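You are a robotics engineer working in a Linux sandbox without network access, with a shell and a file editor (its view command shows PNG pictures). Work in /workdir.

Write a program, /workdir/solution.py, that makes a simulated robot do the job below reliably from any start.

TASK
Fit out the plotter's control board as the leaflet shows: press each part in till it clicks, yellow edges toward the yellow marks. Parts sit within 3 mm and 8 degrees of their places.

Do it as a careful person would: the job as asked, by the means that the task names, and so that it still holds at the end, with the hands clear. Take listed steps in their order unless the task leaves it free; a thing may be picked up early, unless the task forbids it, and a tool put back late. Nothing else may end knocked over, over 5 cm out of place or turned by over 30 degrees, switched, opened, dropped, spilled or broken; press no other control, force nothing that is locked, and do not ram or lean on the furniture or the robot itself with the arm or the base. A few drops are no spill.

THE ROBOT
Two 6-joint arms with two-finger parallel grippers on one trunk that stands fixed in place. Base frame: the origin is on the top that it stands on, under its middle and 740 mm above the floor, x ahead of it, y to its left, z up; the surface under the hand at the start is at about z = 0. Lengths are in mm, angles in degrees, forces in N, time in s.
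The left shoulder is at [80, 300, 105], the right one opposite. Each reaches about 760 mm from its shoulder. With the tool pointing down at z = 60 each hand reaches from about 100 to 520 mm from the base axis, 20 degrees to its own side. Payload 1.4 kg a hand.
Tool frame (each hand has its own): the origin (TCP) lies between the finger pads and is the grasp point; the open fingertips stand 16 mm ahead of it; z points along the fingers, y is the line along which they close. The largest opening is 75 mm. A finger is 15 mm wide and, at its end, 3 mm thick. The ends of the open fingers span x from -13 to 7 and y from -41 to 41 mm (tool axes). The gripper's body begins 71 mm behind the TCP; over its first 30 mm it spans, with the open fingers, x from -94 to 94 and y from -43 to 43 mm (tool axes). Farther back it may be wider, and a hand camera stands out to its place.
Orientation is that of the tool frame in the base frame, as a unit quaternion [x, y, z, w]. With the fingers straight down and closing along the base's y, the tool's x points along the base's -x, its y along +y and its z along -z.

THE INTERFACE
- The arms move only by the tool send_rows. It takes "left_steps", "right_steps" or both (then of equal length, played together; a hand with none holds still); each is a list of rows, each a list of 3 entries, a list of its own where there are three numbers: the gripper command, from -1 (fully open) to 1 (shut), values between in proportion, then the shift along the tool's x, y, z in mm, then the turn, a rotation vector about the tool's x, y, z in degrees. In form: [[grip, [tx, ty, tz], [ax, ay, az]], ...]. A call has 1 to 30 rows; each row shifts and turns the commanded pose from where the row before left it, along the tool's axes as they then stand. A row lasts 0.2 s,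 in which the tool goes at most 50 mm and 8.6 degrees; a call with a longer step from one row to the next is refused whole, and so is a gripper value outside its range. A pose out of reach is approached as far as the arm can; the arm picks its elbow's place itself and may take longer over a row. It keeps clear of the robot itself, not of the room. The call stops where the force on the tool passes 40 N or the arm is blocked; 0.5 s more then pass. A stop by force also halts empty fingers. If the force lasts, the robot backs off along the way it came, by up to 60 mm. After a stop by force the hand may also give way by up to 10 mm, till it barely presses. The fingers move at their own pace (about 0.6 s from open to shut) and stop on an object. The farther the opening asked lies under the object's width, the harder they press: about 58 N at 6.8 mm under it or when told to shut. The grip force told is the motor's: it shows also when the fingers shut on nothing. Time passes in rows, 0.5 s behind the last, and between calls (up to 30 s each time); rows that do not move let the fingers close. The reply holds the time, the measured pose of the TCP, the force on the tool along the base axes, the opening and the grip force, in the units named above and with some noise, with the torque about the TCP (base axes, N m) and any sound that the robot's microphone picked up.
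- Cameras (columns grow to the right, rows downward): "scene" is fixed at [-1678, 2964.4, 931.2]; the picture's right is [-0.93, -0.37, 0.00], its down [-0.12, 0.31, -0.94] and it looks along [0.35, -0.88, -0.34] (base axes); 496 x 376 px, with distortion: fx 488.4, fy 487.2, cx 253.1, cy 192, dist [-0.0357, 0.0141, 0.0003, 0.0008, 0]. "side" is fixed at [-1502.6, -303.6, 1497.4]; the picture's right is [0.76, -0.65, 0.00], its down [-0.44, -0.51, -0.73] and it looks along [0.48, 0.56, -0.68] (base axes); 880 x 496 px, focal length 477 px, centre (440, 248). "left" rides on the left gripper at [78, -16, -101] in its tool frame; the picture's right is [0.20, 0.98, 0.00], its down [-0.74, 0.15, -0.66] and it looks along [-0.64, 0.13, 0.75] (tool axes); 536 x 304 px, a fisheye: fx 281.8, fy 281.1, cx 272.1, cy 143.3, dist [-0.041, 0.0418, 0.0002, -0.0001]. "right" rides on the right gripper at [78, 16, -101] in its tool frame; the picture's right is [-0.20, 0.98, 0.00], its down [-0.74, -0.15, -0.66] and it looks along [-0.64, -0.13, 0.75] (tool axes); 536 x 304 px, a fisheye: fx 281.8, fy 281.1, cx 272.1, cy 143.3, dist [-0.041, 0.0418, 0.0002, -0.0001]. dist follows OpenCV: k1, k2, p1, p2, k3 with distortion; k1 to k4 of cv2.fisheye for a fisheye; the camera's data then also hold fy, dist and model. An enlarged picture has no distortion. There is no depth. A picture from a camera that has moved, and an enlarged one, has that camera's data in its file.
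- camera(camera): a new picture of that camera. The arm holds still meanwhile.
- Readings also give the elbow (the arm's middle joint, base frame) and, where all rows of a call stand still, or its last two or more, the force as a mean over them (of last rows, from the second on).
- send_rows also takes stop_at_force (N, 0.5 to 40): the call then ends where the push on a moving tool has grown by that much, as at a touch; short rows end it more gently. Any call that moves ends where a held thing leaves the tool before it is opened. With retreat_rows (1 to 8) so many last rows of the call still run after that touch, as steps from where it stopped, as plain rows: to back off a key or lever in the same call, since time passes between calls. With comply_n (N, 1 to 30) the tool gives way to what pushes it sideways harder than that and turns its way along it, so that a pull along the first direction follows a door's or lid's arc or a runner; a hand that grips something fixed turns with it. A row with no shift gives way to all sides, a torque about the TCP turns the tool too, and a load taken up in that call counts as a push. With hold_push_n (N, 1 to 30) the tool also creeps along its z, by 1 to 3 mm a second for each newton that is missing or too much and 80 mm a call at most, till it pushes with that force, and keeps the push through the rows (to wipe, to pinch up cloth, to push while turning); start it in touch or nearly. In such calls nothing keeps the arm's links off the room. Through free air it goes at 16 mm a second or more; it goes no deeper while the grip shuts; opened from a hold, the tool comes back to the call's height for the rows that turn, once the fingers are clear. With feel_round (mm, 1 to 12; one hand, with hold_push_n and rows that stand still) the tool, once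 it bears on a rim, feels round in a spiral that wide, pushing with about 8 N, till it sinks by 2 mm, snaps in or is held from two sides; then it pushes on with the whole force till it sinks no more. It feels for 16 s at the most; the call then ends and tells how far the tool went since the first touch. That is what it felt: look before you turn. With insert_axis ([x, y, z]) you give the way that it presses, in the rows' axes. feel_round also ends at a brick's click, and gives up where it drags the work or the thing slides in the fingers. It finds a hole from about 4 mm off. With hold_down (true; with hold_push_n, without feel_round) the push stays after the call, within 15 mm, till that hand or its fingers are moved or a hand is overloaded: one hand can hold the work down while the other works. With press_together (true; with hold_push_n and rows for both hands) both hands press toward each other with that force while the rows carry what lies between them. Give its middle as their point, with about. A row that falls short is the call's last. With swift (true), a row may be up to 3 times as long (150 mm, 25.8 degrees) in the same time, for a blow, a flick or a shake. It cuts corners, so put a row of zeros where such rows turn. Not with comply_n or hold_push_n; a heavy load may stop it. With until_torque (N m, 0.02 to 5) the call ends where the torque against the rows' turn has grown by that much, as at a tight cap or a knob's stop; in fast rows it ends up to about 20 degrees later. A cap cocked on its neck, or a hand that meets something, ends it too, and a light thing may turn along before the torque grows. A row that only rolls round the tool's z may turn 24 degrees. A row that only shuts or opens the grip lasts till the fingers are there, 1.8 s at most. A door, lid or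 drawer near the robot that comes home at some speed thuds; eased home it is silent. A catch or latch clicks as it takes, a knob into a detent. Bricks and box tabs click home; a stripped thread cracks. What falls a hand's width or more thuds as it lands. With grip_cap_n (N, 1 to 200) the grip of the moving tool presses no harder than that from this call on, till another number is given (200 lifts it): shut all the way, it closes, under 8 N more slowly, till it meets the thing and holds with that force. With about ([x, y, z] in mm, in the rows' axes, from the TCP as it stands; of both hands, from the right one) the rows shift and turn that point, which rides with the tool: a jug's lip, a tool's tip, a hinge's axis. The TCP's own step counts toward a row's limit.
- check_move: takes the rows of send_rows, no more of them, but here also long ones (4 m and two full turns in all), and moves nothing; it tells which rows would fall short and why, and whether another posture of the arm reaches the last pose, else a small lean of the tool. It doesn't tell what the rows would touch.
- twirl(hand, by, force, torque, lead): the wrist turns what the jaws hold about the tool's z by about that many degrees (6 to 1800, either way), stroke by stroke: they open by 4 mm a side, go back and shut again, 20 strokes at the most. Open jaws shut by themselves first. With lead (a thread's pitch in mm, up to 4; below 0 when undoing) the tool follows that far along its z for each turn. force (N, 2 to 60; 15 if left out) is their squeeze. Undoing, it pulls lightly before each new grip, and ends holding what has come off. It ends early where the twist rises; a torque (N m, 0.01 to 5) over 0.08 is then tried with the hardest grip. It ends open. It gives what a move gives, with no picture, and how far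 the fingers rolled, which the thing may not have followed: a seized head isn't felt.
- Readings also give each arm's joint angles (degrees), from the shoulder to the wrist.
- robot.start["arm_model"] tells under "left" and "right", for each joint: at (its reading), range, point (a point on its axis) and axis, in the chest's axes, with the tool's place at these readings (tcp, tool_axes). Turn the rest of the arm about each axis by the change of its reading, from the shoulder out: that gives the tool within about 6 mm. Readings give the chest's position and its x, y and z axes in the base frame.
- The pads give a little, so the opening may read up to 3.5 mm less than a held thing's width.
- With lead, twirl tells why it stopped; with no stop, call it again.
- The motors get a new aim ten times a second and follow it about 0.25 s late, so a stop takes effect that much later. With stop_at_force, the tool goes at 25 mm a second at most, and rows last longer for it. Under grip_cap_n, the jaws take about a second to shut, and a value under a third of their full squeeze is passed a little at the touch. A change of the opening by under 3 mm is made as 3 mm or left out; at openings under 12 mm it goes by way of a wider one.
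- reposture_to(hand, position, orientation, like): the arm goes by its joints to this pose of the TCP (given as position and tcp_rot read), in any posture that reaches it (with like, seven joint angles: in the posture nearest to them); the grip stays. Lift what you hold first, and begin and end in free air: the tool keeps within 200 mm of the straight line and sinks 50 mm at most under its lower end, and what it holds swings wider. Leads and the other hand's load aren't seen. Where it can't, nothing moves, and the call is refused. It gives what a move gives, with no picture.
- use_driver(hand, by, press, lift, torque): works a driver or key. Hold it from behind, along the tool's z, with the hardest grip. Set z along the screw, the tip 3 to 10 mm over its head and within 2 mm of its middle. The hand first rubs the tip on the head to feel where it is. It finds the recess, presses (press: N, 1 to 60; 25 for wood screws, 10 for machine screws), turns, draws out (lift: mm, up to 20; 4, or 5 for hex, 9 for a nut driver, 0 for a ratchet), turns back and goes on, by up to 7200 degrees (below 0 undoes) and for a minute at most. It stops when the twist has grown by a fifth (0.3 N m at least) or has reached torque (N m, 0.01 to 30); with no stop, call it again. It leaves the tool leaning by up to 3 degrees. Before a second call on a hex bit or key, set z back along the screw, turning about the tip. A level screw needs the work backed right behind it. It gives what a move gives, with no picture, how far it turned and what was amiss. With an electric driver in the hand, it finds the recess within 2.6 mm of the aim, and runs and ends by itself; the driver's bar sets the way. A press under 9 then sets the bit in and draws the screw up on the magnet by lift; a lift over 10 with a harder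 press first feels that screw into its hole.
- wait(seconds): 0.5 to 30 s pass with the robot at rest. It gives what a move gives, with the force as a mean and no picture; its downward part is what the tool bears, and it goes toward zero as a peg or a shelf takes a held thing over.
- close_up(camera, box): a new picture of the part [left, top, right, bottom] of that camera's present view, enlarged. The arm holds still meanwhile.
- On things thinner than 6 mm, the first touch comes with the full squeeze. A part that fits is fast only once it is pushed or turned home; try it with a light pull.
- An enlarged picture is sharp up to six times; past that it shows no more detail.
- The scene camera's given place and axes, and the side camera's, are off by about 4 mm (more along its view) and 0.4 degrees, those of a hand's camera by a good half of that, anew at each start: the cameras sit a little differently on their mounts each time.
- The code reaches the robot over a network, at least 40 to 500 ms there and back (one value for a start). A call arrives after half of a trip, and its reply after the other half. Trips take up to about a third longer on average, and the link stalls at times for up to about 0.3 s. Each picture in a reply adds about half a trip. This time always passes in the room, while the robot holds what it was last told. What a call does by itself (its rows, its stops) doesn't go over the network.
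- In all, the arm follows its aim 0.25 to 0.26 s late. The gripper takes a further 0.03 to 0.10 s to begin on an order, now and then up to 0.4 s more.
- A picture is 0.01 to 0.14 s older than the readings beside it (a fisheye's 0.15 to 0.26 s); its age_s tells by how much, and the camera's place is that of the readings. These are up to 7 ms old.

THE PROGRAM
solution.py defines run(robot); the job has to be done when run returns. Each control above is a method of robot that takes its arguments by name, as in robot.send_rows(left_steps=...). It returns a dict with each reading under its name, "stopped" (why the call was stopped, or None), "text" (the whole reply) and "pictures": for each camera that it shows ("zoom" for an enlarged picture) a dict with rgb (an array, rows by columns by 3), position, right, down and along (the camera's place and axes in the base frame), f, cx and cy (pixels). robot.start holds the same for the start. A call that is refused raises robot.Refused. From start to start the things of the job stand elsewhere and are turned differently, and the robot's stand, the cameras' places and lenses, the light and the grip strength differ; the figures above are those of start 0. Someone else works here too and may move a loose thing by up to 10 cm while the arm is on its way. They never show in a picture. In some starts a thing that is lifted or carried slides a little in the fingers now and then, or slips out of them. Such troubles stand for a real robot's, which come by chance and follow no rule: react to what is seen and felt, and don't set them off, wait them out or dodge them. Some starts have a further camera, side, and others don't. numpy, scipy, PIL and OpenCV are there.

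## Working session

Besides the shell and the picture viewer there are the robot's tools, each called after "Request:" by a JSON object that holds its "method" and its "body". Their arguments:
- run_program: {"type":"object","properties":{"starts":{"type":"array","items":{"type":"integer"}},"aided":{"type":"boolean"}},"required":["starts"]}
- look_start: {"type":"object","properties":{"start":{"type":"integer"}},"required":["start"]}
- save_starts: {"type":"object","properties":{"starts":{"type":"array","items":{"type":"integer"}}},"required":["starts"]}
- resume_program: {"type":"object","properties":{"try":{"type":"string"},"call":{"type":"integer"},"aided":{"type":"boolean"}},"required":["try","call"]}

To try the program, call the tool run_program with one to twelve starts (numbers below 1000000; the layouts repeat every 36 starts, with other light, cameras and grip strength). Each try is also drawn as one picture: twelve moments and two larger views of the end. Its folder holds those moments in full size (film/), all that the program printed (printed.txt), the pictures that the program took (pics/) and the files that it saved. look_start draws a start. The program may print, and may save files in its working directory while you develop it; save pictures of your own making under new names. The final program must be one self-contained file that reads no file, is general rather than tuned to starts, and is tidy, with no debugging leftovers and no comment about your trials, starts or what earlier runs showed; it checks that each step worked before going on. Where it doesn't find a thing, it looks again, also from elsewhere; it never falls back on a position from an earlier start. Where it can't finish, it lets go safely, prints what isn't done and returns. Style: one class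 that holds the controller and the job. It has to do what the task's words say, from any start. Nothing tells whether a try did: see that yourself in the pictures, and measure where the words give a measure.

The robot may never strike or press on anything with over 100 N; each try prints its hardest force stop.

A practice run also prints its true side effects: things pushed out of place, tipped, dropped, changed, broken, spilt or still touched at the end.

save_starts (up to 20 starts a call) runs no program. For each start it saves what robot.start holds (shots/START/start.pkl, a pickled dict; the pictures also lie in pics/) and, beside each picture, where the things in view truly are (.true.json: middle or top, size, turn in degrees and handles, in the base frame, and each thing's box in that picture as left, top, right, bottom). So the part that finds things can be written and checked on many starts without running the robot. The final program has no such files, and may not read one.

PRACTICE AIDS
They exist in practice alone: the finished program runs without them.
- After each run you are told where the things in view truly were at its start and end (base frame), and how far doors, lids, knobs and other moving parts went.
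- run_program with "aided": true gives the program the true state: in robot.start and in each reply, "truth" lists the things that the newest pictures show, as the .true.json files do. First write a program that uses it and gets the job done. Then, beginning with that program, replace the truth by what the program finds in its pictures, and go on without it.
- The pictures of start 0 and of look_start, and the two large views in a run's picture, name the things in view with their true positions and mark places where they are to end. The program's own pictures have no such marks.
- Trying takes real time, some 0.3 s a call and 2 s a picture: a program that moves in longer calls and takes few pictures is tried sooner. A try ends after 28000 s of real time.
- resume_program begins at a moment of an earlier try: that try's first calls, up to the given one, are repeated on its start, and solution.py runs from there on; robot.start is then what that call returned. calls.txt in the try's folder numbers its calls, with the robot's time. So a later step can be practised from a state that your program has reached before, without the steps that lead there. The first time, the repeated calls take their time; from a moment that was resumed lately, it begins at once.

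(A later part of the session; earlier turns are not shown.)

```bash
cd /workdir; cat src/g_search.py src/h_grasp.py src/m_arm.py
```

```text
# ---------------------------------------------------------------- recognising parts

CELLS = 26
PLAY = 6


def colours_of(shape):
    return [material for material in np.unique(shape.material) if material < M.metal]


def window(centre, cell, count):
    """Points of a square grid round a point of the camera's frame, at right angles to the line of sight."""
    steps = (np.arange(count) - count / 2 + .5) * cell
    return carry(facing(centre), np.stack([*np.meshgrid(steps, steps), np.full((count, count), norm(centre))], -1))


@lru_cache(None)
def templates(kind):
    """The part's colours and edge directions as they show from all round."""
    shape = part_shape(kind)
    cell, poses, rows = shape.radius / 11.5, [], []
    rays = window(220 * Z, cell / 2, 2 * CELLS).reshape(-1, 3)
    for direction in directions(220):
        T = inv(facing(direction)) @ shift(-shape.centre)
        eye = carry(inv(T), -220 * Z)
        label = shape.material[cast(shape, eye, rays @ T[:3, :3])[1]].reshape(CELLS, 2, CELLS, 2)
        layers = [(label == colour).mean((1, 3)) * (3 if colour == M.yellow else 1) / 250 for colour in colours_of(shape)]
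        lines = outline(shape, eye)
        points, out = carry(T, lines.point), lines.out @ T[:3, :3].T
        at = (points[:, 1::-1] * 220 / (220 + points[:, 2:]) / cell + CELLS / 2).astype(int).clip(0, CELLS - 1)
        weight = np.where(lines.inner == lines.outer, .4, 1)
        for wave in (np.cos, np.sin):
            layers.append(np.zeros((CELLS, CELLS)))
            np.add.at(layers[-1], tuple(at.T), 2.5 * weight / weight.sum() * wave(2 * np.arctan2(out[:, 1], out[:, 0])))
        poses.append(T)
        rows.append(np.ravel(layers))
    return poses, np.array(rows, 'f4')


def likely_poses(kind, view, point, keep):
    """Rough poses in which a part near the point would look most like the view."""
    shape, (poses, rows) = part_shape(kind), templates(kind)
    centre, cell, count = carry(inv(view.eye), point), shape.radius / 11.5, 56
    uv = pixels(view.lens, window(centre, cell / 4, 4 * count))
    seen = in_sight(view, uv)
    image = sample(contrast(view, 1.), uv)
    dx, dy = cv2.Sobel(image, -1, 1, 0) / 8, cv2.Sobel(image, -1, 0, 1) / 8
    energy = (dx * dx + dy * dy).sum(2) + .04
    layers = [cv2.GaussianBlur(sample(evidence(view, colour), uv) * seen, (0, 0), 1) for colour in colours_of(shape)]
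    layers += [cv2.GaussianBlur(wave.sum(2) / energy * seen, (0, 0), 2) for wave in (dx * dx - dy * dy, 2 * dx * dy)]
    layers = np.stack([cv2.resize(layer, (count, count), interpolation=cv2.INTER_AREA) for layer in layers], -1)
    square, found = window(Z, 1, CELLS + 2 * PLAY)[..., :2], []
    for angle in range(0, 360, 10):
        turned = sample(layers, square @ turn(2, -angle)[:2, :2] + count / 2 - .5)
        turned[..., -2:] = turned[..., -2:] @ turn(2, 2 * angle)[:2, :2]
        patches = np.lib.stride_tricks.sliding_window_view(turned, (CELLS, CELLS), (0, 1))
        score = patches.reshape((2 * PLAY + 1) ** 2, -1) @ rows.T
        for k in np.argsort(-score.max(0))[:12]:
            y, x = (np.array(divmod(score[:, k].argmax(), 2 * PLAY + 1)) - PLAY) * cell
            found.append((score[:, k].max(), turn(2, angle) @ shift(x, y, norm(centre)) @ poses[k]))
    best = []
    for _, T in sorted(found, key=lambda entry: -entry[0]):
        if len(best) < keep and all(np.trace(T[:3, :3].T @ U[:3, :3]) < 2.8 for U in best):
            best.append(T)
    return [view.eye @ facing(centre) @ T for T in best]


def agreement(shape, T, view, count=64):
    """How well the view's colours suit a pose: the mean evidence where the shape is coloured, that for
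    its yellow edge in square millimetres, and the share of it that shows."""
    points = carry(view.eye, window(carry(inv(view.eye) @ T, shape.centre), 2 * shape.radius / count, count)).reshape(-1, 3)
    eye = carry(inv(T), view.eye[:3, 3])
    rays = carry(inv(T), points) - eye
    depth, index, _ = cast(shape, eye, rays)
    label = shape.material[index]
    points, label = carry(T, eye + depth[label < M.metal, None] * rays[label < M.metal]), label[label < M.metal]
    seen = shows(view, points)
    uv, label = project(view, points[seen])[None], label[seen]
    if len(label) < 30:
        return Record(colour=0., yellow=0., share=0.)
    values = np.choose(label, [sample(evidence(view, m), uv)[0] if m in label else 0 for m in range(M.metal)])
    return Record(colour=values.mean(), share=seen.mean(),
                  yellow=values[label == M.yellow].sum() * (2 * shape.radius / count) ** 2)


def rated(shape, view, T, shift_error, turn_error, **options):
    """The pose near T that suits a view best, with a score for edges and colours together."""
    found = hunt(shape, view, belief(T, shift_error, turn_error), **options)
    vars(found).update(vars(agreement(shape, found.T, view)))
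    found.score = found.fit + .4 * found.colour + .06 * np.tanh(found.yellow / 15)
    found.good = found.fit > .5 and found.score > .62 and found.count > 60
    return found


def hypotheses(kind, view, point):
    """The poses that a part of this kind near the point may have, the likeliest first."""
    shape = part_shape(kind)
    found = [rated(shape, view, T, 4, 7, size=600, keep=1) for T in likely_poses(kind, view, point, 6)]
    best = max(found, key=lambda each: each.score).T
    found += [rated(shape, view, best @ turn(2, angle), 3, 4) for angle in (0, 180)]
    return sorted(found, key=lambda each: -each.score)


# ---------------------------------------------------------------- clues on the bench

SPOT_ROWS = (234, 600)
SPOTS = grid(3. * np.arange(SPOT_ROWS[0]) - 40, 3. * np.arange(SPOT_ROWS[1]) - 900, (12,)).astype('f4')
NEUTRAL = (M.white, M.grey, M.black, M.metal)


def spot_map(index, values):
    return np.bincount(index, values, len(SPOTS)).astype('f4').reshape(SPOT_ROWS)


def chart(view, spots, board, solids):
    """Lays a wide view out on the bench: at which spots it shows each kind's colour that is not the board's own."""
    eye = view.eye[:3, 3]
    index = np.nonzero(norm(spots - eye) < 2.1 * eye[2])[0]
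    index = index[within(view.lens, project(view, spots[index]), 2)]
    index = index[~hidden(eye, spots[index], view.blockers[:9], 2)]
    index = index[~hidden(eye, spots[index], np.r_[view.blockers[9:], solids], 8)]
    uv, shape = np.array_split(project(view, spots[index])[None], 8, 1), board_shape()
    behind = shape.material[cast(shape, carry(inv(board), eye), (spots[index] - eye) @ board[:3, :3])[1]]

    def showing(material):
        return np.concatenate([sample(evidence(view, material), part)[0] for part in uv])

    def clear_of(*materials):
        return cv2.dilate(spot_map(index, np.isin(behind, materials)), np.ones((3, 3))).ravel()[index] == 0

    odd = np.maximum(-np.max([*map(showing, (M.table, M.pink, M.pcb))], 0), 0) * clear_of(*NEUTRAL, M.yellow, M.green, M.orange)
    clues = {}
    for kind, row in KINDS.items():
        colour = MATERIALS.index(row.colour)
        clues[kind] = (np.maximum(showing(colour), 0) * (clear_of(*NEUTRAL) if colour in NEUTRAL else clear_of(colour))
                       + odd * (.5 if kind == 'controller' else .15))
    return Record(eye=eye, index=index, points=spots[index], clues=clues)


def strike(sheet, solids):
    """Takes the clues out of a chart that these solids account for."""
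    rays = sheet.points - sheet.eye
    covered = hidden(sheet.eye, sheet.eye + rays * (sheet.eye[2] / -rays[:, 2:]), solids, 4)
    for values in sheet.clues.values():
        values[covered] = 0


def clue_map(sheets, kind):
    """How much of a part's colour shows round each spot, as a share of what is usual."""
    index = np.concatenate([sheet.index for sheet in sheets])
    size = KINDS[kind].blob / 3
    total, seen = (cv2.GaussianBlur(spot_map(index, values), (0, 0), size)
                   for values in (np.concatenate([sheet.clues[kind] for sheet in sheets]), None))
    share = total / (seen + .5)
    bands = [cv2.morphologyEx(share, cv2.MORPH_OPEN, np.ones(size)) for size in ((1, 23), (23, 1))]
    return (share - np.maximum(*bands)).ravel()
# ---------------------------------------------------------------- ways to hold a part

def grasps_along(shape, axis):
    """Yields the tool's pose, the width held and a cost for how loosely, for grasps that close along an axis."""
    across = [axis - 2, axis - 1]
    low, high = shape.low[:, across], shape.high[:, across]
    cells = grid(*(np.arange(a + .4, b, 1.) for a, b in zip(low.min(0), high.max(0))))
    covers = ((cells[:, None] > low) & (cells[:, None] < high)).all(2)
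    cells, covers = cells[covers.any(1)], covers[covers.any(1)]
    sturdy = covers & ((shape.high - shape.low).min(1) > 1) & (shape.material[:-1] != M.pins)
    tops, bottoms = (np.array([np.where(blocks, end, -99).max(1) for blocks in (covers, sturdy)], 'f4')
                     for end in (shape.high[:, axis], -shape.low[:, axis]))
    for sign, angle in itertools.product((1, -1), np.radians(np.arange(0, 360, 15))):
        y, z = sign * np.eye(3)[axis], np.array([np.cos(angle), np.sin(angle)]) @ np.eye(3)[across]
        R = np.array([np.cross(y, z), y, z]).T
        flat, centre = (cells @ R[across][:, ::2]).astype('f4'), shape.centre @ R
        places = grid(centre[0] + np.arange(-15, 14, 3.),
                      np.arange(flat[:, 1].min() - TIP + 3.5, flat[:, 1].max() - 8, 1.5)).astype('f4')
        px, pz = np.moveaxis(flat - places[:, None], -1, 0)
        inset = np.minimum(np.minimum(6.8 - px, TIP - pz), (px + 5 + .8 * (TIP - pz)) * .78)
        top, bottom = (np.where(inset > -1.3, ends[0], -99).max(1) for ends in (tops, bottoms))
        touch = (inset > 1) & (pz > -6) & (tops[1] > top[:, None] - .8) & (bottoms[1] > bottom[:, None] - .8)
        area = touch.sum(1) + 1e-6
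        middle = touch @ cells / area[:, None]
        radius = np.sqrt(np.abs(touch @ (cells ** 2).sum(1) / area - (middle ** 2).sum(1))) * np.minimum(area / 40, 1) ** .3
        cost = (8 * np.maximum(4.2 - radius, 0) ** 2 + .02 * norm(middle - shape.centre[across]) ** 2
                + .15 * ((touch * px).sum(1) / area) ** 2 + 60 / area)
        for width in np.unique(top + bottom):
            good = np.nonzero((cost < 16) & (top + bottom == width))[0]
            for k in good[places[good, 1] < places[good, 1].min(initial=99) + 8]:
                yield pose(R, np.eye(3)[axis] * (top[k] - bottom[k]) / 2 + R[:, ::2] @ places[k]), float(width), cost[k]


@lru_cache(None)
def grasps(kind):
    """The ways to hold a part, in its own frame."""
    rows = [row for axis in range(1 if kind == 'knob' else 3) for row in grasps_along(part_shape(kind), axis)]
    if kind == 'knob':
        rows = [(turn(2, angle) @ tool, width, cost + tool[1, 3] ** 2)
                for tool, width, cost in rows if abs(tool[1, 3] + 9 * tool[1, 2]) < 2 for angle in range(0, 180, 30)]
    return Record(**dict(zip(('tool', 'width', 'cost'), map(np.array, zip(*rows)))))


def some(ways, index):
    return Record(**{name: values[index] for name, values in vars(ways).items()})


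def cheapest(ways, cost, count, random):
    """A varied choice of the grasps with the least cost, which is added to their own."""
    total = ways.cost + cost
    index = np.argsort(total + 2 * random.gumbel(size=len(total)))[:min(count, np.isfinite(total).sum())]
    return some(Record(tool=ways.tool, width=ways.width, cost=total), index)


def one_way(tool, width):
    return Record(tool=tool[None], width=np.array([width]), cost=np.zeros(1))


def hand_points(hand, tools, widths):
    """Points on the fingers and the gripper's body for several poses and openings."""
    points = np.r_[finger_points(0), body_points(hand)]
    sides = np.r_[np.repeat([.5, -.5], len(finger_points(0)) // 2), np.zeros(len(body_points(hand)))]
    return carry(tools, points + np.multiply.outer(widths, sides)[..., None] * Y)


def reserve(hand):
    """How much farther off than its fingertips each of the hand's points is to keep."""
    return np.clip(.1 * (4 - hand_points(hand, np.eye(4), 0)[:, 2]), 0, 8)


def near(solids, point, distance):
    return solids[(solids @ np.r_[point, 1]).max(1) < distance]


def room(hand, tools, widths, solids):
    """The least gap between the hand and the solids or the bench top."""
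    points, extra = hand_points(hand, tools, widths), reserve(hand)
    tips, middle = extra < 2.1, tools[:, :3, 3].mean(0)
    gaps = np.concatenate([gap(points[:, tips], near(solids, middle, 75)), gap(points[:, ~tips], near(solids, middle, 210))], 1)
    return np.minimum((gaps - np.r_[extra[tips], extra[~tips]]).min(1), (points[..., 2] - extra + 1.5).min(1))


def passing(giver, giving, taking):
    """For each grasp of the giver and each of the other hand, the cost of passing a part between them."""
    taker, cost = OTHER[giver], np.full((len(giving.width), len(taking.width)), np.inf)
    points, extra = hand_points(giver, giving.tool, giving.width + 4).astype('f4'), 1.5 * reserve(giver)
    tips = extra < 3.1
    for k, (tool, width) in enumerate(zip(taking.tool, taking.width)):
        solids = placed(tool, gripper_solids(taker, round(width) + 2))
        solids = np.r_[solids, placed(tool, gripper_solids(taker, round(width) + 10)[:8])]
        index = np.nonzero(giving.tool[:, :3, 2] @ tool[:3, 2] < .3)[0]
        space = (gap(points[index][:, tips], solids[[0, 1, 2, 3, 12, 13, 14, 15]]) - extra[tips]).min(1)
        index, space = index[space > 1], space[space > 1]
        space = np.minimum(space, (gap(points[index][:, ~tips], solids) - extra[~tips]).min(1))
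        cost[index[space > 1], k] = 14 / space[space > 1] + 4 * (1 + giving.tool[index[space > 1], :3, 2] @ tool[:3, 2])
    return cost
# ---------------------------------------------------------------- the controller and the job

class Setback(Exception):
    """A step did not come off."""


NOMINAL = {hand: arm_model(hand) for hand in SIDE}
USUAL_ERRORS = np.array([0, 0, -1, 0, 0, 0, .05, .2, .35, 0, 0, -2, 0, 0])
ERROR_SPREAD = np.array([1.5, 1.5, 2.5, 3, 3, 3.5, .05, .2, .5, 6, 5, 3, .6, .7])
DEADBAND = np.array([.2, .45, .35, .28, .35, .3])
FIXED = np.array([cuboid((-40, -35, 0), (35, 35, 900))]
                 + [cuboid((0, y - 50, 0), (110, y + 50, 150)) for y in (300, -300)]
                 + [cuboid((15, y - 105, 0), (105, y + 105, 22)) for y in (300, -300)])
PARKED = np.array([5., -30, 105, 75, 90, 0])
LOOKOUT = np.array([45., -5, 105, 70, 90, 0])
CRUISE = 60.


class Fitter:
    def __init__(self, robot):
        self.robot, self.readings, pictures = robot, robot.start, robot.start['pictures']
        self.random = np.random.default_rng(0)
        self.arm = {hand: arm_model(hand, USUAL_ERRORS) for hand in SIDE}
        self.command = {hand: self.joints(hand) for hand in SIDE}
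        self.unsure = set(SIDE)
        self.grip = {hand: -1. for hand in SIDE}
        self.lens = {hand: lens_of(pictures[hand]) for hand in SIDE}
        self.given_mount = {hand: inv(forward(NOMINAL[hand], self.joints(hand))) @ camera_pose(pictures[hand]) for hand in SIDE}
        self.mount = dict(self.given_mount)
        self.gain = {hand: BENCH / bench_colour([pictures[hand]['rgb']]) for hand in SIDE}
        self.sightings, self.overviews, self.board, self.holders, self.parts = [], [], None, {}, []
        self.fitted, self.clicked = {}, False
        self.leaflet = placed(shift(440, 0, 0) @ turn(1, 20), cuboid((0, -700, -100), (300, 700, 400)))

    # ------------------------------------------------------------ the arms

    def joints(self, hand):
        rotation = Rotation.from_quat(self.readings[hand + '_tcp_rot']).as_matrix()
        return backward(NOMINAL[hand], pose(rotation, self.readings[hand + '_position']))

    def tool(self, hand):
        return forward(self.arm[hand], self.joints(hand))

    def width(self, hand):
        return self.readings[hand + '_width']

    def anchor(self, hand):
        """Sets the command to where the arm stands, since rows are counted from it."""
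        joints = self.joints(hand)
        T = forward(NOMINAL[hand], joints)
        self.command[hand] = joints
        with suppress(self.robot.Refused):
            self.readings = self.robot.reposture_to(hand=hand, position=T[:3, 3].tolist(), like=np.insert(joints, 2, 0).tolist(),
                                                    orientation=Rotation.from_matrix(T[:3, :3]).as_quat().tolist())
            self.unsure.discard(hand)

    def rows(self, hand, commands):
        tools = forward(NOMINAL[hand], np.r_[[self.command[hand]], commands])
        return {hand + '_steps': [[self.grip[hand], step[:3, 3].tolist(), twist(step).tolist()]
                                  for step in inv(tools[:-1]) @ tools[1:]]}

    def send(self, hand, stops, speed=45., **options):
        """Plays joint commands from stop to stop, in rows no longer than speed. Tells whether they all ran."""
        commands = np.concatenate([paced(NOMINAL[hand], a, b, speed) for a, b in zip([self.command[hand], *stops], stops)])
        for part in np.split(commands, range(30, len(commands), 30)):
            rows = self.rows(hand, part)
            near_other = norm(forward(self.arm[hand], part)[:, :3, 3] - self.tool(OTHER[hand])[:3, 3]).min() < 350
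            if near_other and len(part) > 4 and 'would meet' in self.robot.check_move(**rows)['text']:
                return False
            self.readings = self.robot.send_rows(**rows, **options)
            self.clicked |= any(sound in self.readings.get('heard', '') for sound in ('snap', 'click'))
            self.command[hand] = part[-1]
            if self.readings['stopped'] or 'out of reach' in self.readings['text']:
                self.command[hand] = self.joints(hand)
                self.unsure.add(hand)
                return False
        return True

    def follow(self, hand, stops, speed=45.):
        """Goes through the given joint angles, with the command ahead by what friction takes."""
        stops = stops + DEADBAND * np.clip(np.diff([self.joints(hand), *stops], axis=0) / .15, -1, 1)
        if not self.send(hand, [*stops, stops[-1]], speed):
            raise Setback('the arm was stopped on its way')

    def settle(self, hand, goal, tolerance=.4, tries=4):
        """Creeps up on joint angles till the fingertips are within the tolerance."""
        stuck = np.zeros(6)
        for _ in range(tries):
            before = self.joints(hand)
            error = difference(forward(self.arm[hand], goal), self.tool(hand), 10 * Z)
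            if norm(error[:3]) < tolerance and norm(error[3:]) < 1.2 * tolerance:
                return
            way = np.sign(goal - before) * (np.abs(goal - before) > tolerance * np.array([.06, .06, .06, .12, .15, .3]))
            lead = np.maximum(way * (self.command[hand] - before), .7 * DEADBAND) + stuck
            self.send(hand, [np.where(way, goal + way * lead, self.command[hand])] * 2)
            stuck = .25 * DEADBAND * (np.abs(self.joints(hand) - before) < .02) * np.abs(way)

    def glide(self, hand, T, speed=12., tolerance=None):
        """Takes the tool along a straight line to a pose nearby."""
        start = self.tool(hand)
        step = difference(T, start)
        shares = np.linspace(0, 1, int(norm(step[:3]) / speed) + 2)[1:]
        stops = backward(self.arm[hand], np.array([nudge(start, share * step, np.zeros(3)) for share in shares]))
        if slack(self.arm[hand], stops).min() < -1:
            raise Setback('the pose is out of reach')
        self.follow(hand, stops)
        if tolerance:
            self.settle(hand, stops[-1], tolerance)

    def set_width(self, hand, width, **options):
        self.grip[hand] = float(np.clip(1 - 2 * width / OPEN, -1, 1))
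        self.send(hand, [self.command[hand]], **options)

    def load(self, hand):
        return next((part for part in self.parts if part.hand == hand), None)

    def arm_solids(self, hand, joints=None):
        upper, fore, wrist, tool = links(self.arm[hand], self.joints(hand) if joints is None else joints)
        return np.r_[placed(tool, gripper_solids(hand, round(self.width(hand), 1))),
                     [placed(wrist, cuboid((-35, -45, -40), (110, 45, 45))), placed(fore, cuboid((0, -40, 0), (275, 40, 95))),
                      placed(upper, cuboid((-35, -45, 0), (35, 45, 300)))]]

    def clearance(self, hand, joints, solids, floor=0.):
        """The least gap between the arm with its load and the solids or a level floor, for each set of joint angles."""
        points, part = np.r_[finger_points(round(self.width(hand)))[::7], body_points(hand)], self.load(hand)
        if part:
            points = np.r_[points, carry(part.held, part.shape.corners[::3])]
        points, limbs = carry(forward(self.arm[hand], joints), points), arm_points(self.arm[hand], joints)
        own = norm(points[..., None, :] - limbs[..., None, :6, :]).min((-1, -2)) - 45
        return np.min([gap(points, solids).min(-1), points[..., 2].min(-1) - floor, own,
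                       gap(limbs[..., 4:, :], solids).min(-1) - 40], 0)

    def bench(self):
        """How far the bench top goes to the right and to the left; the board is at its middle."""
        return np.array([-410, 410]) if self.board is None else self.board[1, 3] + np.array([-650, 650])

    def furniture(self):
        beyond = [cuboid((-900, y, -900), (2000, y + 900, 2000)) for y in self.bench() + (-915, 15)]
        return np.r_[FIXED, beyond, [self.leaflet]]

    def surroundings(self, hand):
        return np.r_[self.furniture(), self.arm_solids(OTHER[hand]) - (0, 0, 0, 25)]

    def route(self, hand, goal):
        """Joint angles to pass through on a free way to the goal."""
        start, solids, arm = self.joints(hand), self.surroundings(hand), self.arm[hand]
        ends = self.clearance(hand, np.array([start, goal]), solids, 55)

        def free(a, b):
            way = np.linspace(a, b, int(np.abs(b - a).max() / 2.5) + 3)
            tcp = forward(arm, np.r_[way, [start, goal]])[:, :3, 3]
            wanted = np.minimum(15, (ends - 2 + .2 * norm(tcp[:-2, None] - tcp[-2:])).min(1))
            return (self.clearance(hand, way, solids, 55) > wanted).all()

        if free(start, goal):
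            return [goal]
        trees = [[start]], [[goal]]
        for count in range(600):
            near_end, far_end = trees[count % 2], trees[1 - count % 2]
            spread = self.random.uniform(2, 10 + count / 4)
            point = (start + self.random.uniform(-.1, 1.1) * (goal - start) if count % 3 else near_end[0][0])
            point = point + spread * (self.random.normal(size=6) - (0, .7, 0, 0, 0, 0))
            if slack(arm, point) > 2:
                near_way, far_way = (min(tree, key=lambda way: norm(way[-1] - point)) for tree in (near_end, far_end))
                if free(near_way[-1], point):
                    near_end.append(near_way + [point])
                    if free(point, far_way[-1]):
                        way = (near_way + [point] + far_way[::-1])[::1 if count % 2 == 0 else -1]
                        for k in range(len(way) - 2, 0, -1):
                            if free(way[k - 1], way[k + 1]):
                                del way[k]
                        return way[1:]
        raise Setback('there is no free way for the arm')

    def travel(self, hand, goal):
        """Moves through free air to the given joint angles."""
        if hand in self.unsure:
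            self.anchor(hand)
        self.follow(hand, self.route(hand, goal))

    def effort(self, hand, joints):
        """Roughly the seconds that it takes to go to these joint angles."""
        return np.abs(joints - self.joints(hand)).max(-1) / 35

    def park(self, hand):
        """Takes a hand up and out of the other's way."""
        options = PARKED - np.outer((0,) if self.board is None else (55, 40, 25, 10, 0), np.eye(6)[0])
        goal = options[np.argmax(np.minimum(self.clearance(hand, options, self.furniture()), 30))]
        if np.abs(self.joints(hand) - goal).max() > 3:
            self.travel(hand, goal)
```

```bash
cd /workdir; cat src/n_look.py src/o_survey.py src/p_parts.py
```

```text
    # ------------------------------------------------------------ the cameras

    def eye(self, hand):
        return self.tool(hand) @ self.mount[hand]

    def picture(self, hand, target=None, radius=0.):
        """The hand camera's whole view, or a close-up of a ball round the target."""
        if target is None:
            picture = self.robot.camera(camera=hand)['pictures'][hand]
        else:
            point = carry(inv(self.eye(hand)), target)
            half = np.clip(self.lens[hand].focal[0] * radius / norm(point), 36, HEIGHT / 2)
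            middle = np.clip(pixels(self.lens[hand], point), half, self.lens[hand].size - half)
            picture = self.robot.close_up(camera=hand, box=np.r_[middle - half, middle + half].tolist())['pictures']['zoom']
        view = Record(hand=hand, rgb=picture['rgb'], lens=lens_of(picture), width=self.width(hand), gain=self.gain[hand],
                      joints=backward(NOMINAL[hand], camera_pose(picture) @ inv(self.given_mount[hand])), cache={},
                      blockers=np.r_[gripper_solids(hand, 0)[:9], self.arm_solids(OTHER[hand]), self.arm_solids(hand)[-1:], FIXED[:3]])
        return self.update(view)

    def update(self, view):
        """Places a view by the latest calibration."""
        view.tool = forward(self.arm[view.hand], view.joints)
        view.blockers[:9] = placed(view.tool, gripper_solids(view.hand, round(view.width, 1))[:9])
        view.eye = view.tool @ self.mount[view.hand]
        return view

    def postures(self, hand, eyes):
        """The free joint angles that put the camera at some of these poses."""
        joints = backward(self.arm[hand], eyes @ inv(self.mount[hand]))
        joints = joints[slack(self.arm[hand], joints) > 4][:300]
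        return joints[self.clearance(hand, joints, self.surroundings(hand), 45) > 12]

    def vantages(self, hand, target, distance, heights=(35, 80), count=1500):
        """Free joint angles at which the camera has the target well before its fingers."""
        height = self.random.uniform(*heights, count)
        bearing, roll = self.random.uniform(0, 360, (2, count))
        return self.postures(hand, shift(target) @ turn(2, bearing) @ turn(1, 90 + height) @ shift(0, 0, -distance)
                             @ turn(2, roll) @ turn(0, -14))

    def sees(self, hand, joints, points):
        """Which points the camera has in plain view at these joint angles."""
        eye = forward(self.arm[hand], joints) @ self.mount[hand]
        local = carry(inv(eye), points)
        seen = (local[:, 2] > 50) & within(self.lens[hand], pixels(self.lens[hand], local), 5)
        solids = np.r_[self.arm_solids(hand, joints)[[*range(9), -1]], FIXED, [self.leaflet], self.arm_solids(OTHER[hand])[8:]]
        seen[seen] = ~hidden(eye[:3, 3], points[seen], solids, 2)
        return seen

    # ------------------------------------------------------------ calibration

    def calibrate_mount(self, hand):
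        """Finds where the camera sits on the hand from the look of the open fingers."""
        self.set_width(hand, OPEN)
        view = self.picture(hand, carry(self.tool(hand), 5 * Z), 56)
        fingers = finger_outline(view.width, self.mount[hand][:3, 3])
        fit = max((refine(fingers, [view], belief(view.tool, 3, .15), view.tool @ shift(.75 * a, b, .65 * a), (10, 8, 5, 3, 2, 2))
                   for a in (-3, -1, 1, 3) for b in (-3, -1, 1, 3)), key=lambda found: found.fit)
        if fit.fit > .55:
            self.mount[hand] = inv(fit.T) @ view.eye
        return fit.fit > .55

    def note_board(self, view, board):
        """Takes a sight of the board into the arms' errors and the board's place."""
        self.sightings.append((view.hand, view.joints, inv(view.eye) @ board))
        seen = {hand: [s for s in self.sightings if s[0] == hand] for hand in SIDE}

        def misfit(x):
            errors = []
            for hand, own in zip(SIDE, x[2:].reshape(2, -1)):
                errors.append((own - USUAL_ERRORS) / ERROR_SPREAD)
                if seen[hand]:
                    _, joints, boards = map(np.array, zip(*seen[hand]))
                    boards = forward(arm_model(hand, own), joints) @ self.mount[hand] @ boards
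                    errors.append((difference(boards, shift(*x[:2], BOARD_TOP) @ turn(2, -90)) / np.repeat([1, .22], 3)).ravel())
            return np.concatenate(errors)

        guess = np.r_[(board if self.board is None else self.board)[:2, 3], self.arm['left'].errors, self.arm['right'].errors]
        x = least_squares(misfit, guess, loss='soft_l1', f_scale=2, max_nfev=15, x_scale='jac').x
        self.board = shift(*x[:2], BOARD_TOP) @ turn(2, -90)
        self.arm = {hand: arm_model(hand, own) for hand, own in zip(SIDE, x[2:].reshape(2, -1))}
        self.update(view)

    def sight_board(self, view, spreads):
        """Looks for the board in a view, and learns from it if it shows well."""
        shape = board_shape()
        guess = shift(300, 0, BOARD_TOP) @ turn(2, -90) if self.board is None else self.board
        for _ in range(3):
            start = swarm(*top_tints(shape, M.pcb), [view], guess, spreads, self.random, size=2000, rounds=8)[0]
            found = refine(shape, [view], belief(start, 30, 10), reaches=(8, 6, 4, 3, 2, 2))
            if found.fit > .58 and found.count > 600:
                self.note_board(view, found.T)
                return True
        return False

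    def calibrate(self):
        for hand in SIDE:
            mounted = self.calibrate_mount(hand)
            self.park(hand)
            if not mounted:
                self.calibrate_mount(hand)
        for hand in SIDE:
            for heading in (0, -20, 20, -35):
                self.travel(hand, LOOKOUT + (heading, 0, 0, 0, 0, 0))
                self.overviews.append(self.picture(hand))
                if self.sight_board(self.overviews[-1], (50, 150, 10, 2, 2, 6) if self.board is None else (25, 25, 12, 3, 3, 4)):
                    break
            else:
                raise Setback('the board is not to be seen')
            self.park(OTHER[hand])
            for distance in (270, 210, 300, 200, 260, 240, 280, 330):
                earlier = np.array([joints for by, joints, _ in self.sightings if by == hand])
                options = self.vantages(hand, self.board[:3, 3], distance)
                if len(earlier) < 5 and len(options):
                    novelty = norm((options[:, None] - earlier) * (1, 1, 1, 1, 1, .4)).min(1)
                    with suppress(Setback):
                        self.travel(hand, options[np.argmax(novelty - 15 * self.effort(hand, options))])
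                        self.sight_board(self.picture(hand, self.board[:3, 3], 150), (6, 6, 5, 1, 1, 1))
                        if distance > 250:
                            self.overviews.append(self.picture(hand))
            self.park(hand)
    # ------------------------------------------------------------ finding things

    def loose(self):
        return [part for part in self.parts if not part.hand and part not in self.fitted.values()]

    def lying(self, but=None):
        """The solids of the parts that no hand holds."""
        return np.concatenate([np.zeros((0, FACES, 4)), *(placed(part.T, part.shape.solids) for part in self.parts
                                                          if part is not but and not part.hand)])

    def things(self, but=None):
        """The solids of all that lies on the bench."""
        return np.concatenate([placed(self.board, board_shape().solids), self.lying(but),
                               *(placed(T, holder_shape(number).solids) for number, T in self.holders.items())])

    def masked(self, view, but=None):
        """The view with all parts but one as things that may hide others."""
        held = [placed(self.tool(part.hand) @ part.held, part.shape.solids) for part in self.parts if part.hand and part is not but]
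        return Record(**{**vars(view), 'blockers': np.concatenate([view.blockers, self.lying(but), *held])})

    def place_leaflet(self, views):
        guess = shift(530, self.board[1, 3], 0) @ turn(2, -90) @ turn(0, 64)
        start = swarm(*leaflet_tints(), views, guess, (35, 100, 1, .3, .3, 6), self.random, size=1200, rounds=8)[0]
        found = refine(leaflet_shape(), views, belief(start, (15, 15, 1), (.3, .3, 4)), reaches=(8, 6, 4, 3, 2))
        if found.fit > .35 and found.count > 150:
            self.leaflet = placed(found.T, cuboid((-215, -5, -130), (215, 302, 4)))
        return found.fit > .5 and found.count > 150

    def place_holder(self, number, views):
        shape = holder_shape(number)
        guess = self.holders.get(number, self.board @ shift(540 * number - 270, 0, -BOARD_TOP))
        views = [view for view in views if shows(view, guess[None, :3, 3] + grid((-40, 40), (-60, 60), (5,))).sum() > 1][-4:]
        if not views:
            return False
        start = swarm(*top_tints(shape, M.pink), views, guess, (40, 40, 1, .2, .2, 14), self.random, size=1000)[0]
        found = refine(shape, views, belief(start, (10, 10, 1), (.3, .3, 5)), reaches=(6, 4, 3, 2))
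        if found.fit > .4 and found.count > 300:
            self.holders[number] = found.T
        return found.fit > .5 and found.count > 300

    def spots(self):
        """Where the middle of a part may be, and how likely that is."""
        spots = SPOTS.copy()
        x, y, _ = np.abs(carry(inv(self.board), spots)).T
        spots[(x < 112) & (y < 75), 2] += BOARD_TOP
        reach = np.hypot(spots[:, 0] - 60, np.abs(spots[:, 1]) - 300)
        chance = (x < 625) * (reach < 700) * (spots[:, 0] > 0) * np.exp(-.5 * (x / 420) ** 2 - .5 * (y / 260) ** 2)
        return spots, chance

    def overlook(self, wanted):
        """Takes a wide picture of the spots that are wanted most."""
        spots, best = self.spots()[0], (0, None, None)
        points = spots[self.random.choice(len(spots), 250, p=wanted / wanted.sum())]
        for hand in SIDE:
            targets = points[self.random.integers(len(points), size=1500)]
            bearing, roll, height, distance = self.random.uniform((0, 0, 50, 280), (360, 360, 90, 420), (1500, 4)).T
            eyes = shift(targets) @ turn(2, bearing) @ turn(1, 90 + height) @ shift(-distance[:, None] * Z) @ turn(2, roll) @ turn(0, -10)
            for joints in self.postures(hand, eyes)[:40]:
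                eye = (forward(self.arm[hand], joints) @ self.mount[hand])[:3, 3]
                gain = self.sees(hand, joints, points[norm(points - eye) < 1.8 * eye[2]]).sum() / (12 + self.effort(hand, joints))
                best = max(best, (gain, hand, joints), key=lambda option: option[0])
        _, hand, joints = best
        if hand is None:
            raise Setback('there is no place to look from')
        self.park(OTHER[hand])
        self.travel(hand, joints)
        return self.picture(hand)

    def view_cost(self, hand, joints, point, earlier):
        """How badly a point shows from a posture; also when that is too much like earlier lines of sight."""
        sight = point - (forward(self.arm[hand], joints) @ self.mount[hand])[:3, 3]
        alike = max((unit(sight) @ unit(point - eye) for eye in earlier), default=0)
        hidden_share = 1 - self.sees(hand, joints, point + grid((-22, 22), (-22, 22), (8,))).mean()
        return 40 * hidden_share + max(norm(sight) - 240, 0) / 15 + 40 * max(unit(sight)[2] + .62, 0) + 60 * max(alike - .75, 0)

    def face(self, point, earlier=()):
        """Brings a camera to where it sees a point well, unless one is there. Returns its hand."""
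        options = [(self.view_cost(hand, self.joints(hand), point, earlier), hand, None) for hand in SIDE]
        if min(options)[0] < 4:
            return min(options)[1]
        for hand, distance in itertools.product(SIDE, (205, 270, 340)):
            postures = self.vantages(hand, point, distance, (42, 75), 500)
            for joints in postures[np.argsort(self.effort(hand, postures) + self.random.uniform(0, 2, len(postures)))[:14]]:
                options.append((self.view_cost(hand, joints, point, earlier) + self.effort(hand, joints) + 1, hand, joints))
        _, hand, joints = min(options, key=lambda option: option[0])
        if joints is not None:
            self.park(OTHER[hand])
            self.travel(hand, joints)
        return hand

    def examine(self, point, kinds, earlier):
        """Takes a close look at a clue. Returns the part that is there, if any, and where the camera was."""
        view = self.masked(self.picture(self.face(point, earlier), point, 42))
        kind, found = max(((kind, hypotheses(kind, view, point)[0]) for kind in kinds), key=lambda entry: entry[1].score)
        part = Part(kind, found, view)
        if found.good and -8 < part.bottom() < 36 and gap(part.middle(), self.lying()) > 2:
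            self.parts.append(part)
            return part, view.eye[:3, 3]
        return None, view.eye[:3, 3]

    def study(self, part):
        """Looks at a part from other sides, till two views agree on its pose. Forgets it if it isn't there."""
        eyes = [part.view.eye[:3, 3]]
        for _ in range(3):
            view = self.masked(self.picture(self.face(part.middle(), eyes), part.middle(), part.shape.radius + 16), part)
            eyes.append(view.eye[:3, 3])
            fresh = hypotheses(part.kind, view, part.middle())[:3] + [rated(part.shape, view, part.T, 3, 4)]
            new, old = max(((new, rated(part.shape, part.view, new.T, 3, 3)) for new in fresh),
                           key=lambda pair: pair[0].score + pair[1].score)
            if new.good:
                part.note(old if old.good else new, part.view if old.good else view, belief(new.T, 30, 30))
                if old.good:
                    part.note(new, view, loosened(part, 1.5, .5))
                    part.sure = True
                    return
        self.parts.remove(part)

    def missing(self):
        return Counter(kind for kind, _, _ in STEPS) - Counter(part.kind for part in self.parts)

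    def leads(self, sheets, misses, least):
        """The spots where missing parts seem to be, each with the kinds that it may be."""
        spots, chance = self.spots()
        maps = {kind: clue_map(sheets, kind) * (chance > 0) for kind in self.missing()}
        for point, kinds, _ in misses:
            for kind in maps.keys() & kinds:
                maps[kind][norm(spots - point) < 20] *= .55
        leads = []
        for kind, values in maps.items():
            k = values.argmax()
            if values[k] > least:
                leads.append((spots[k].astype(float), [other for other in maps if maps[other][k] >= .6 * values[k]], values[k]))
        return leads

    def nearness(self, point, earlier=()):
        return min(self.view_cost(hand, self.joints(hand), point, earlier) for hand in SIDE)

    def search(self, around=None, rounds=16):
        """Looks over the bench till all parts are found, first of all round a given point."""
        spots, chance = self.spots()
        if around is not None:
            chance = chance * (.02 + np.exp(-.5 * (norm(spots - around) / 70) ** 2))
        views, self.overviews = [self.update(view) for view in self.overviews], []
        furniture = [partial(self.place_holder, number) for number in (0, 1)] + [self.place_leaflet] * bool(views)
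        sheets, misses, seen = [], [], np.zeros(len(spots))
        for count in range(rounds):
            if count or not views:
                with suppress(Setback):
                    views.append(self.overlook(chance * .15 ** seen))
            furniture = [place for place in furniture if not (views and place(views))]
            for view in views[len(sheets):]:
                sheets.append(chart(view, spots, self.board, np.r_[FIXED[3:], [self.leaflet - (0, 0, 0, 6)]]))
                strike(sheets[-1], self.lying())
                seen[sheets[-1].index] += 1
            while sheets and self.follow_lead(sheets, misses, max(.4 - .035 * count, .1)):
                pass
            if not self.missing():
                return

    def follow_lead(self, sheets, misses, least):
        """Takes the handiest close look that is due. Tells whether there was one."""
        looks = [(self.nearness(point) - 10 * strength, point, kinds, None) for point, kinds, strength in self.leads(sheets, misses, least)]
        looks += [(self.nearness(part.middle(), [part.view.eye[:3, 3]]), part.middle(), None, part) for part in self.loose() if not part.sure]
        if not looks:
            return False
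        _, point, kinds, part = min(looks, key=lambda look: look[0])
        try:
            if part:
                self.study(part)
            else:
                part, eye = self.examine(point, kinds, [eye for other, _, eye in misses if norm(other - point) < 25])
                misses.append((point, [] if part else kinds, eye))
        except Setback:
            self.parts = [other for other in self.parts if other is not part]
            misses.append((point, list(KINDS), point + Z))
            return True
        if part and part.sure:
            for sheet in sheets:
                strike(sheet, placed(part.T, part.shape.solids))
        elif part not in self.parts and part:
            misses.append((point, [part.kind], part.view.eye[:3, 3]))
        return True
    # ------------------------------------------------------------ taking parts

    def lying(self, but=None):
        """The solids of the parts that no hand holds."""
        return np.concatenate([np.zeros((0, FACES, 4)), *(placed(part.T, part.shape.solids) for part in self.parts
                                                          if part is not but and part.hand is None)])

    def things(self, but=None):
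        """The solids of all that lies on the bench."""
        return np.concatenate([placed(self.board, board_shape().solids), self.lying(but),
                               *(placed(holder.T, holder_shape(number).solids) for number, holder in self.holders.items())])

    def masked(self, view, but=None):
        """The view with all parts but one as things that may hide others."""
        held = [placed(self.tool(part.hand) @ part.held, part.shape.solids) for part in self.parts if part.hand and part is not but]
        return Record(**{**vars(view), 'blockers': np.concatenate([view.blockers, self.lying(but), *held])})

    def access(self, hand, part, T, ways, play):
        """The cost for a hand to come down on a part at T with each of some grasps; infinite where it can't."""
        arm, tools, cost = self.arm[hand], T @ ways.tool, np.full(len(ways.width), np.inf)
        k = np.nonzero((tools[:, 2, 2] < -.6) & (np.abs(tools[:, 2, 1]) < .5))[0]
        joints = backward(arm, np.array([tools[k], shift(0, 0, HOVER) @ tools[k]]))
        reach = slack(arm, joints).min(0)
        k, joints, reach = k[reach > 1.5], joints[0, reach > 1.5], reach[reach > 1.5]
        if len(k):
            space = room(hand, tools[k], ways.width[k] + play, self.things(part))
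            free = self.clearance(hand, joints, self.furniture(), -99)
            cost[k] = np.where((space > .3) & (free > 8), 8 / np.maximum(space, .3) + 12 / reach + 60 / np.maximum(free, 8)
                               + 8 * (1 + tools[k, 2, 2]) + 60 * tools[k, 2, 1] ** 2, np.inf)
        return cost

    def track(self, hand, part, shift_error, turn_error):
        """Takes a close look at a lying part and makes its pose more exact."""
        view = self.masked(self.picture(hand, carry(part.T, part.shape.centre), part.shape.radius + 3 * shift_error + 4), part)
        prior = loosened(part, shift_error, turn_error)
        found = refine(part.shape, [view], prior, reaches=(24, 16, 10, 6, 4, 3, 2))
        if found.fit > .5:
            part.T, part.weight = found.T, found.weight
        return found

    def inspect(self, hand, part, error=(1.5, .5, 1.5, 1.5, 5, 1.5)):
        """Looks how a part sits in the fingers."""
        T = self.tool(hand) @ part.held
        view = self.masked(self.picture(hand, carry(T, part.shape.centre), part.shape.radius + 6), part)
        axes = np.kron(np.eye(2), view.tool[:3, :3])
        prior = Record(T=view.tool @ part.held, weight=axes @ np.diag(np.array(error) ** -2.) @ axes.T)
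        found = refine(part.shape, [view], prior, reaches=(24, 16, 10, 6, 4, 3, 2))
        if found.fit > .5:
            part.held = inv(view.tool) @ found.T
        return found

    def take(self, hand, part, grasp, width):
        arm = self.arm[hand]
        openings = np.minimum(width + np.array([14., 10, 7]), OPEN)
        space = room(hand, np.array([part.T @ grasp] * 3), openings, self.things(part))
        self.set_width(hand, openings[np.argmax(np.minimum(space, 2.5))])
        self.travel(hand, backward(arm, shift(0, 0, HOVER) @ part.T @ grasp))
        self.track(hand, part, 2, 1)
        self.glide(hand, shift(0, 0, 14) @ part.T @ grasp)
        self.track(hand, part, .7, .3)
        self.glide(hand, part.T @ grasp, 5, .5)
        self.set_width(hand, 0)
        part.hand, part.held = hand, inv(self.tool(hand)) @ part.T
        part.held[1, 3] = inv(grasp)[1, 3]
        self.glide(hand, shift(0, 0, HOVER) @ self.tool(hand))
```

```bash
cd /workdir; cat dev/harness.py dev/dv.py dev/sv.py dev/mv.py dev/exp_insert.py src/build.py src/looks.txt; ls runs | tail -30; df -h /workdir | tail -1
```

```text
import os,sys,pickle,time
os.environ['OMP_NUM_THREADS']='1'
from main import *
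import main
cv2.setNumThreads(1)
np.set_printoptions(suppress=True,precision=2,linewidth=200)
NAMES={'controller module':'controller','display module':'display','stepper driver module':'stepper','purple fuse':'fuse','relay':'relay','motor plug':'motor plug','power plug':'power plug','menu knob':'knob'}
class Tap:
    def __init__(s,robot,dev): s.robot=robot; s.dev=dev; s.start=robot.start; s.Refused=robot.Refused; s.calls=0; s.f=open('moves.pkl','wb')
    def __getattr__(s,name):
        def call(**k):
            r=getattr(s.robot,name)(**k); s.calls+=1
            for t in r.get('truth') or []: s.dev.see(t)
            s.dev.last_truth=r.get('truth') or s.dev.last_truth
            if name=='check_move':
                if 'short' in r['text']: s.dev.log('  check:',r['text'][:150])
            elif name not in('camera','close_up'):
                pickle.dump((s.calls,name,k,{a:b for a,b in r.items() if a not in('pictures',)},{h:c.copy() for h,c in s.dev.command.items()}),s.f); s.f.flush()
                odd=[l for l in r['text'].split('\n') if not l.startswith(('time','left_','right_','chest','stops so far','left joints allow','right joints allow'))]
                if odd: s.dev.log('  >>',' | '.join(odd)[:250])
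            return r
        return call
class Dev(Fitter):
    def see(s,t):
        s.known=[u for u in s.known if not(u['name']==t['name'] and norm(np.subtract(u['centre'],t['centre']))<4)]+[t]
    n=0; tag=''; last_truth=[]
    def __init__(s,robot):
        s.logf=open('log.txt','w'); s.t0=time.time(); s.truth={}
        s.known=list(robot.start.get('truth') or []); super().__init__(Tap(robot,s))
        pickle.dump({k:v for k,v in robot.start.items()},open('start.pkl','wb'))
    def log(s,*a):
        print(f"[{s.readings['time']:.0f}/{time.time()-s.t0:.0f}/{time.process_time():.0f} c{s.robot.calls} v{s.n}]",*a,file=s.logf,flush=True)
    def picture(s,hand,target=None,radius=0.):
        v=super().picture(hand,target,radius); v.n=s.n; v.tag=s.tag; v.target=target; v.mount=s.mount[hand].copy(); v.call=s.robot.calls; v.truth=s.last_truth
        pickle.dump(v,open(f'view{s.n:03d}.pkl','wb')); s.n+=1
        return v
    def note_board(s,view,board):
        super().note_board(view,board)
        s.log('board',view.hand,s.board[:2,3],'resid',difference(view.eye@s.sightings[-1][2],s.board))
    def save(s,name):
        pickle.dump({k:v for k,v in vars(s).items() if k not in('robot','logf','readings')},open(name,'wb'))
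    def load(s,name):
        vars(s).update(pickle.load(open(name,'rb')))
import os
os.environ['OMP_NUM_THREADS']='1'
import sys,time,glob,pickle,json
from main import *
from show import tile,load
cv2.setNumThreads(1)
np.set_printoptions(suppress=True,precision=2,linewidth=170)
def views(d,gain=True):
    V=[load(f) for f in sorted(glob.glob(f'/workdir/runs/{d}/view*.pkl'))]
    for h in SIDE:
        if V and not hasattr(V[0],'gain'): g=BENCH/bench_colour([v.rgb for v in V if v.hand==h])
        else: continue
        for v in V:
            if v.hand==h: v.gain_=g
    for v in V:
        if hasattr(v,'gain_'): v.gain=v.gain_
    return V
def draw(v,items,scale=1.,label=None,r=1.):
    im=cv2.resize(v.rgb,None,fx=scale,fy=scale,interpolation=cv2.INTER_CUBIC if scale>=1 else cv2.INTER_AREA)
    for sh,T in items:
        o=seen_outline(sh,T,v)
        for u in (project(v,carry(T,o.point))+.5)*scale-.5: cv2.circle(im,tuple((u*16).astype(int).tolist()),int(16*r),(255,0,255),-1,cv2.LINE_AA,4)
    im=np.ascontiguousarray(im[::-1,::-1])
    if label is not None: cv2.putText(im,str(label),(3,16),0,.5,(255,255,0),1,cv2.LINE_AA)
    return im
def views16(d):
    V=views(d)
    for v in V:
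        v.eye=shift(0,0,6)@v.eye; v.tool=shift(0,0,6)@v.tool; v.blockers=placed(shift(0,0,6),v.blockers)
    return V
D16=[os.path.basename(os.path.dirname(f)) for f in sorted(glob.glob('/workdir/runs/016_*/final.pkl'))]
def restore(d,name):
    st=load(f'/workdir/runs/{d}/start.pkl'); f=Fitter(Record(start=st)); vars(f).update(load(f'/workdir/runs/{d}/{name}')); return f
import sys; sys.path.insert(0,'/workdir/dev')
from dv import *
d,cols,scale=sys.argv[1],int(sys.argv[2]),float(sys.argv[3])
ims=[]
for i in sys.argv[4:]:
    v=load(f'/workdir/runs/{d}/view{int(i):03d}.pkl')
    ims.append(draw(v,[(SH(k),T) for k,T in getattr(v,'fits',[])] if not os.environ.get('RAW') else [],scale,f'{i} {v.hand} {v.tag}',.7) if 0 else draw(v,[],scale,f'{i} {v.hand} {v.tag}'))
tile(ims,cols)
import sys; sys.path.insert(0,'/workdir/dev')
from dv import *
def moves(d):
    f=open(f'/workdir/runs/{d}/moves.pkl','rb'); out=[]
    while True:
        try: out.append(pickle.load(f))
        except EOFError: return out
def J(r,h): return backward(NOMINAL[h],pose(Rotation.from_quat(r[h+'_tcp_rot']).as_matrix(),r[h+'_position']))
if __name__=='__main__':
    a,b=int(sys.argv[2]),int(sys.argv[3])
    for n,name,k,r,c in moves(sys.argv[1]):
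        if a<=n<=b:
            for h in SIDE:
                if h+'_steps' in k: print(n,h,len(k[h+'_steps']),'cmd0',c[h],'q',J(r,h),'p',np.array(r[h+'_position']),'F',r[h+'_force'],'w',r[h+'_width'],r['stopped'] or '')
import sys; sys.path.insert(0,'/workdir/dev')
from harness import *
def find(f,kind):
    t=[t for t in f.known if NAMES.get(t['name'])==kind]
    if not t: return None
    t=t[0]; c=np.array(t['centre'],float); h='left' if c[1]>f.board[1,3] else 'right'
    part=None
    for k in range(2):
        o=f.vantages(h,c,205,heights=(45,75))
        e=f.effort(h,o)
        if k: e=e+5*(unit(c-(forward(f.arm[h],o)@f.mount[h])[:,:3,3])@unit(c-f.eye(h)[:3,3])>.8)
        f.travel(h,o[e.argmin()])
        if part is None:
            v=f.picture(h,c,40); r=recognise(kind,v,c); r=refine(part_shape(kind),[v],belief(r.T,3,10))
            part=Record(kind=kind,shape=part_shape(kind),T=r.T,weight=r.weight,hand=None); f.parts.append(part)
        else: r=f.track(h,part,1.5,.5)
        f.log(kind,'fit %.2f'%r.fit,carry(part.T,part.shape.centre),c,'up',part.T[:3,2],'low %.1f'%carry(part.T,part.shape.corners)[:,2].min())
    return h,part
def run(robot):
    f=Dev(robot); f.tag='calib'; f.calibrate(); B=board_shape()
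    for h in SIDE: f.log(h,f.arm[h].errors)
    for kind,x,y in STEPS[:2]:
        f.tag='find'; r=find(f,kind)
        if r is None: continue
        h,part=r; ways=grasps(kind); seat=seat_of(kind,x,y)
        if part.T[2,2]<.9: f.travel(h,PARKED); continue
        cost=ways.cost+f.access(h,part,part.T,ways,7)+f.access(h,part,f.board@seat,ways,6)
        f.save(kind+'.pkl'); k=cost.argmin(); f.log('grasp',cost[k],np.isfinite(cost).sum(),ways.width[k],ways.tool[k][:3].ravel())
        if not np.isfinite(cost[k]): f.travel(h,PARKED); continue
        f.tag='take'; f.take(h,part,ways.tool[k],ways.width[k]); f.log('width',f.width(h),f.readings[h+'_gripper_force'])
        old=part.held; r=f.inspect(h,part); f.log('inspect %.2f'%r.fit,difference(part.held,old,part.shape.centre),'vs plan',difference(part.held,inv(ways.tool[k]),part.shape.centre))
        f.tag='insert'; board=belief(f.board,2,.4)
        f.travel(h,backward(f.arm[h],shift(0,0,HOVER)@board.T@seat@inv(part.held)))
        for height in (20,12):
            f.glide(h,shift(0,0,height)@board.T@seat@inv(part.held),12,.3)
            v=f.masked(f.picture(h,carry(board.T@seat,np.zeros(3)),65)); old=board.T
            board=refine(B,[v],loosened(board,1,.2),reaches=(10,6,4,3,2))
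            f.log('board %.2f'%board.fit,difference(board.T,old,seat[:3,3]),'err',difference(f.tool(h)@part.held,board.T@seat))
        old=part.held; r=f.inspect(h,part); f.log('inspect %.2f'%r.fit,difference(part.held,old,part.shape.centre))
        goal=board.T@seat@inv(part.held)
        def state(w): f.log(w,difference(f.tool(h)@part.held,board.T@seat),"F",f.readings[h+"_force"],f.width(h))
        for push in (12,20,30):
            if push==12: f.glide(h,shift(0,0,11)@goal,12,.3); state('above')
            axis=(-f.tool(h)[2,:3]).tolist()
            f.readings=f.robot.send_rows(**{h+'_steps':[[1.,[0,0,0],[0,0,0]]]*5},hold_push_n=push,insert_axis=axis,feel_round=3); state('felt %d'%push)
            f.command[h]=f.joints(h)
        f.readings=f.robot.wait(seconds=.5); state('rest')
        old=part.held; r=f.inspect(h,part); f.log('inspect %.2f'%r.fit,difference(part.held,old,part.shape.centre))
        f.set_width(h,ways.width[k]+7); part.T=f.tool(h)@part.held; part.hand=None; part.weight=belief(part.T,2,4).weight
        f.glide(h,shift(0,0,HOVER)@f.tool(h)); f.tag='after'; f.log('cmd-q',f.command[h]-f.joints(h)); f.anchor(h)
        r=f.track(h,part,1,1); f.log('after %.2f'%r.fit,difference(part.T,board.T@seat))
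        f.picture(h,carry(board.T@seat,np.zeros(3)),65)
        f.log([t for t in f.last_truth if NAMES.get(t['name'])==kind])
        f.travel(h,PARKED)
import glob,sys
src=''.join(open(f).read().rstrip('\n')+'\n\n\n' for f in sorted(glob.glob('/workdir/src/[a-z]_*.py'))).rstrip('\n')+'\n'
src=src.replace('\n\n\n    # ---','\n\n    # ---')
src=src.replace('#LOOKS\n',open('/workdir/src/looks.txt').read())
open('/workdir/dev/main.py','w').write(src)
if len(sys.argv)>1: open('/workdir/solution.py','w').write(src)
    'table': (.4, 5.02, -.131, .018, .212, -.006, .019, -.002, .001, .011),
    'pink': (.08, 5.38, .123, -.146, .21, -.011, .027, .01, -.016, .015),
    'pcb': (.1, 4.63, -.032, .263, .347, .016, .039, -.084, -.039, .049),
    'yellow': (.03, 5.16, .34, .204, .287, -.02, .08, .006, .039, .029),
    'white': (.05, 5.46, .058, .022, .286, -.018, .023, -.008, .004, .01),
    'grey': (.05, 4.97, .014, .015, .371, .016, .025, -.002, .003, .01),
    'black': (.1, 4.26, .045, .014, .319, .001, .04, -.003, .005, .019),
    'green': (.03, 4.69, .008, .499, .41, -.009, .051, -.05, -.018, .057),
    'orange': (.02, 4.78, .458, -.066, .433, -.06, .059, -.001, .005, .032),
    'red': (.02, 4.74, .367, -.311, .351, -.096, .1, .08, -.078, .025),
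    'purple': (.02, 5.04, -.026, -.364, .17, 0, .014, .001, .002, .022),
    'blue': (.02, 4.87, -.213, -.068, .282, .07, .065, .018, .015, .012),
015_start10
015_start2
015_start3
015_start4
015_start5
015_start6
015_start7
015_start9
016_start11
016_start12
016_start13
016_start14
016_start15
016_start16
016_start17
016_start18
017_start13
017_start3
018_start13
018_start3
019_start3
019_start5
020_start3
020_start5
021_start4
021_start8
022_start3
022_start5
023_start3
023_start5
/dev/vda        252G  3.8G   78G   5% /
```

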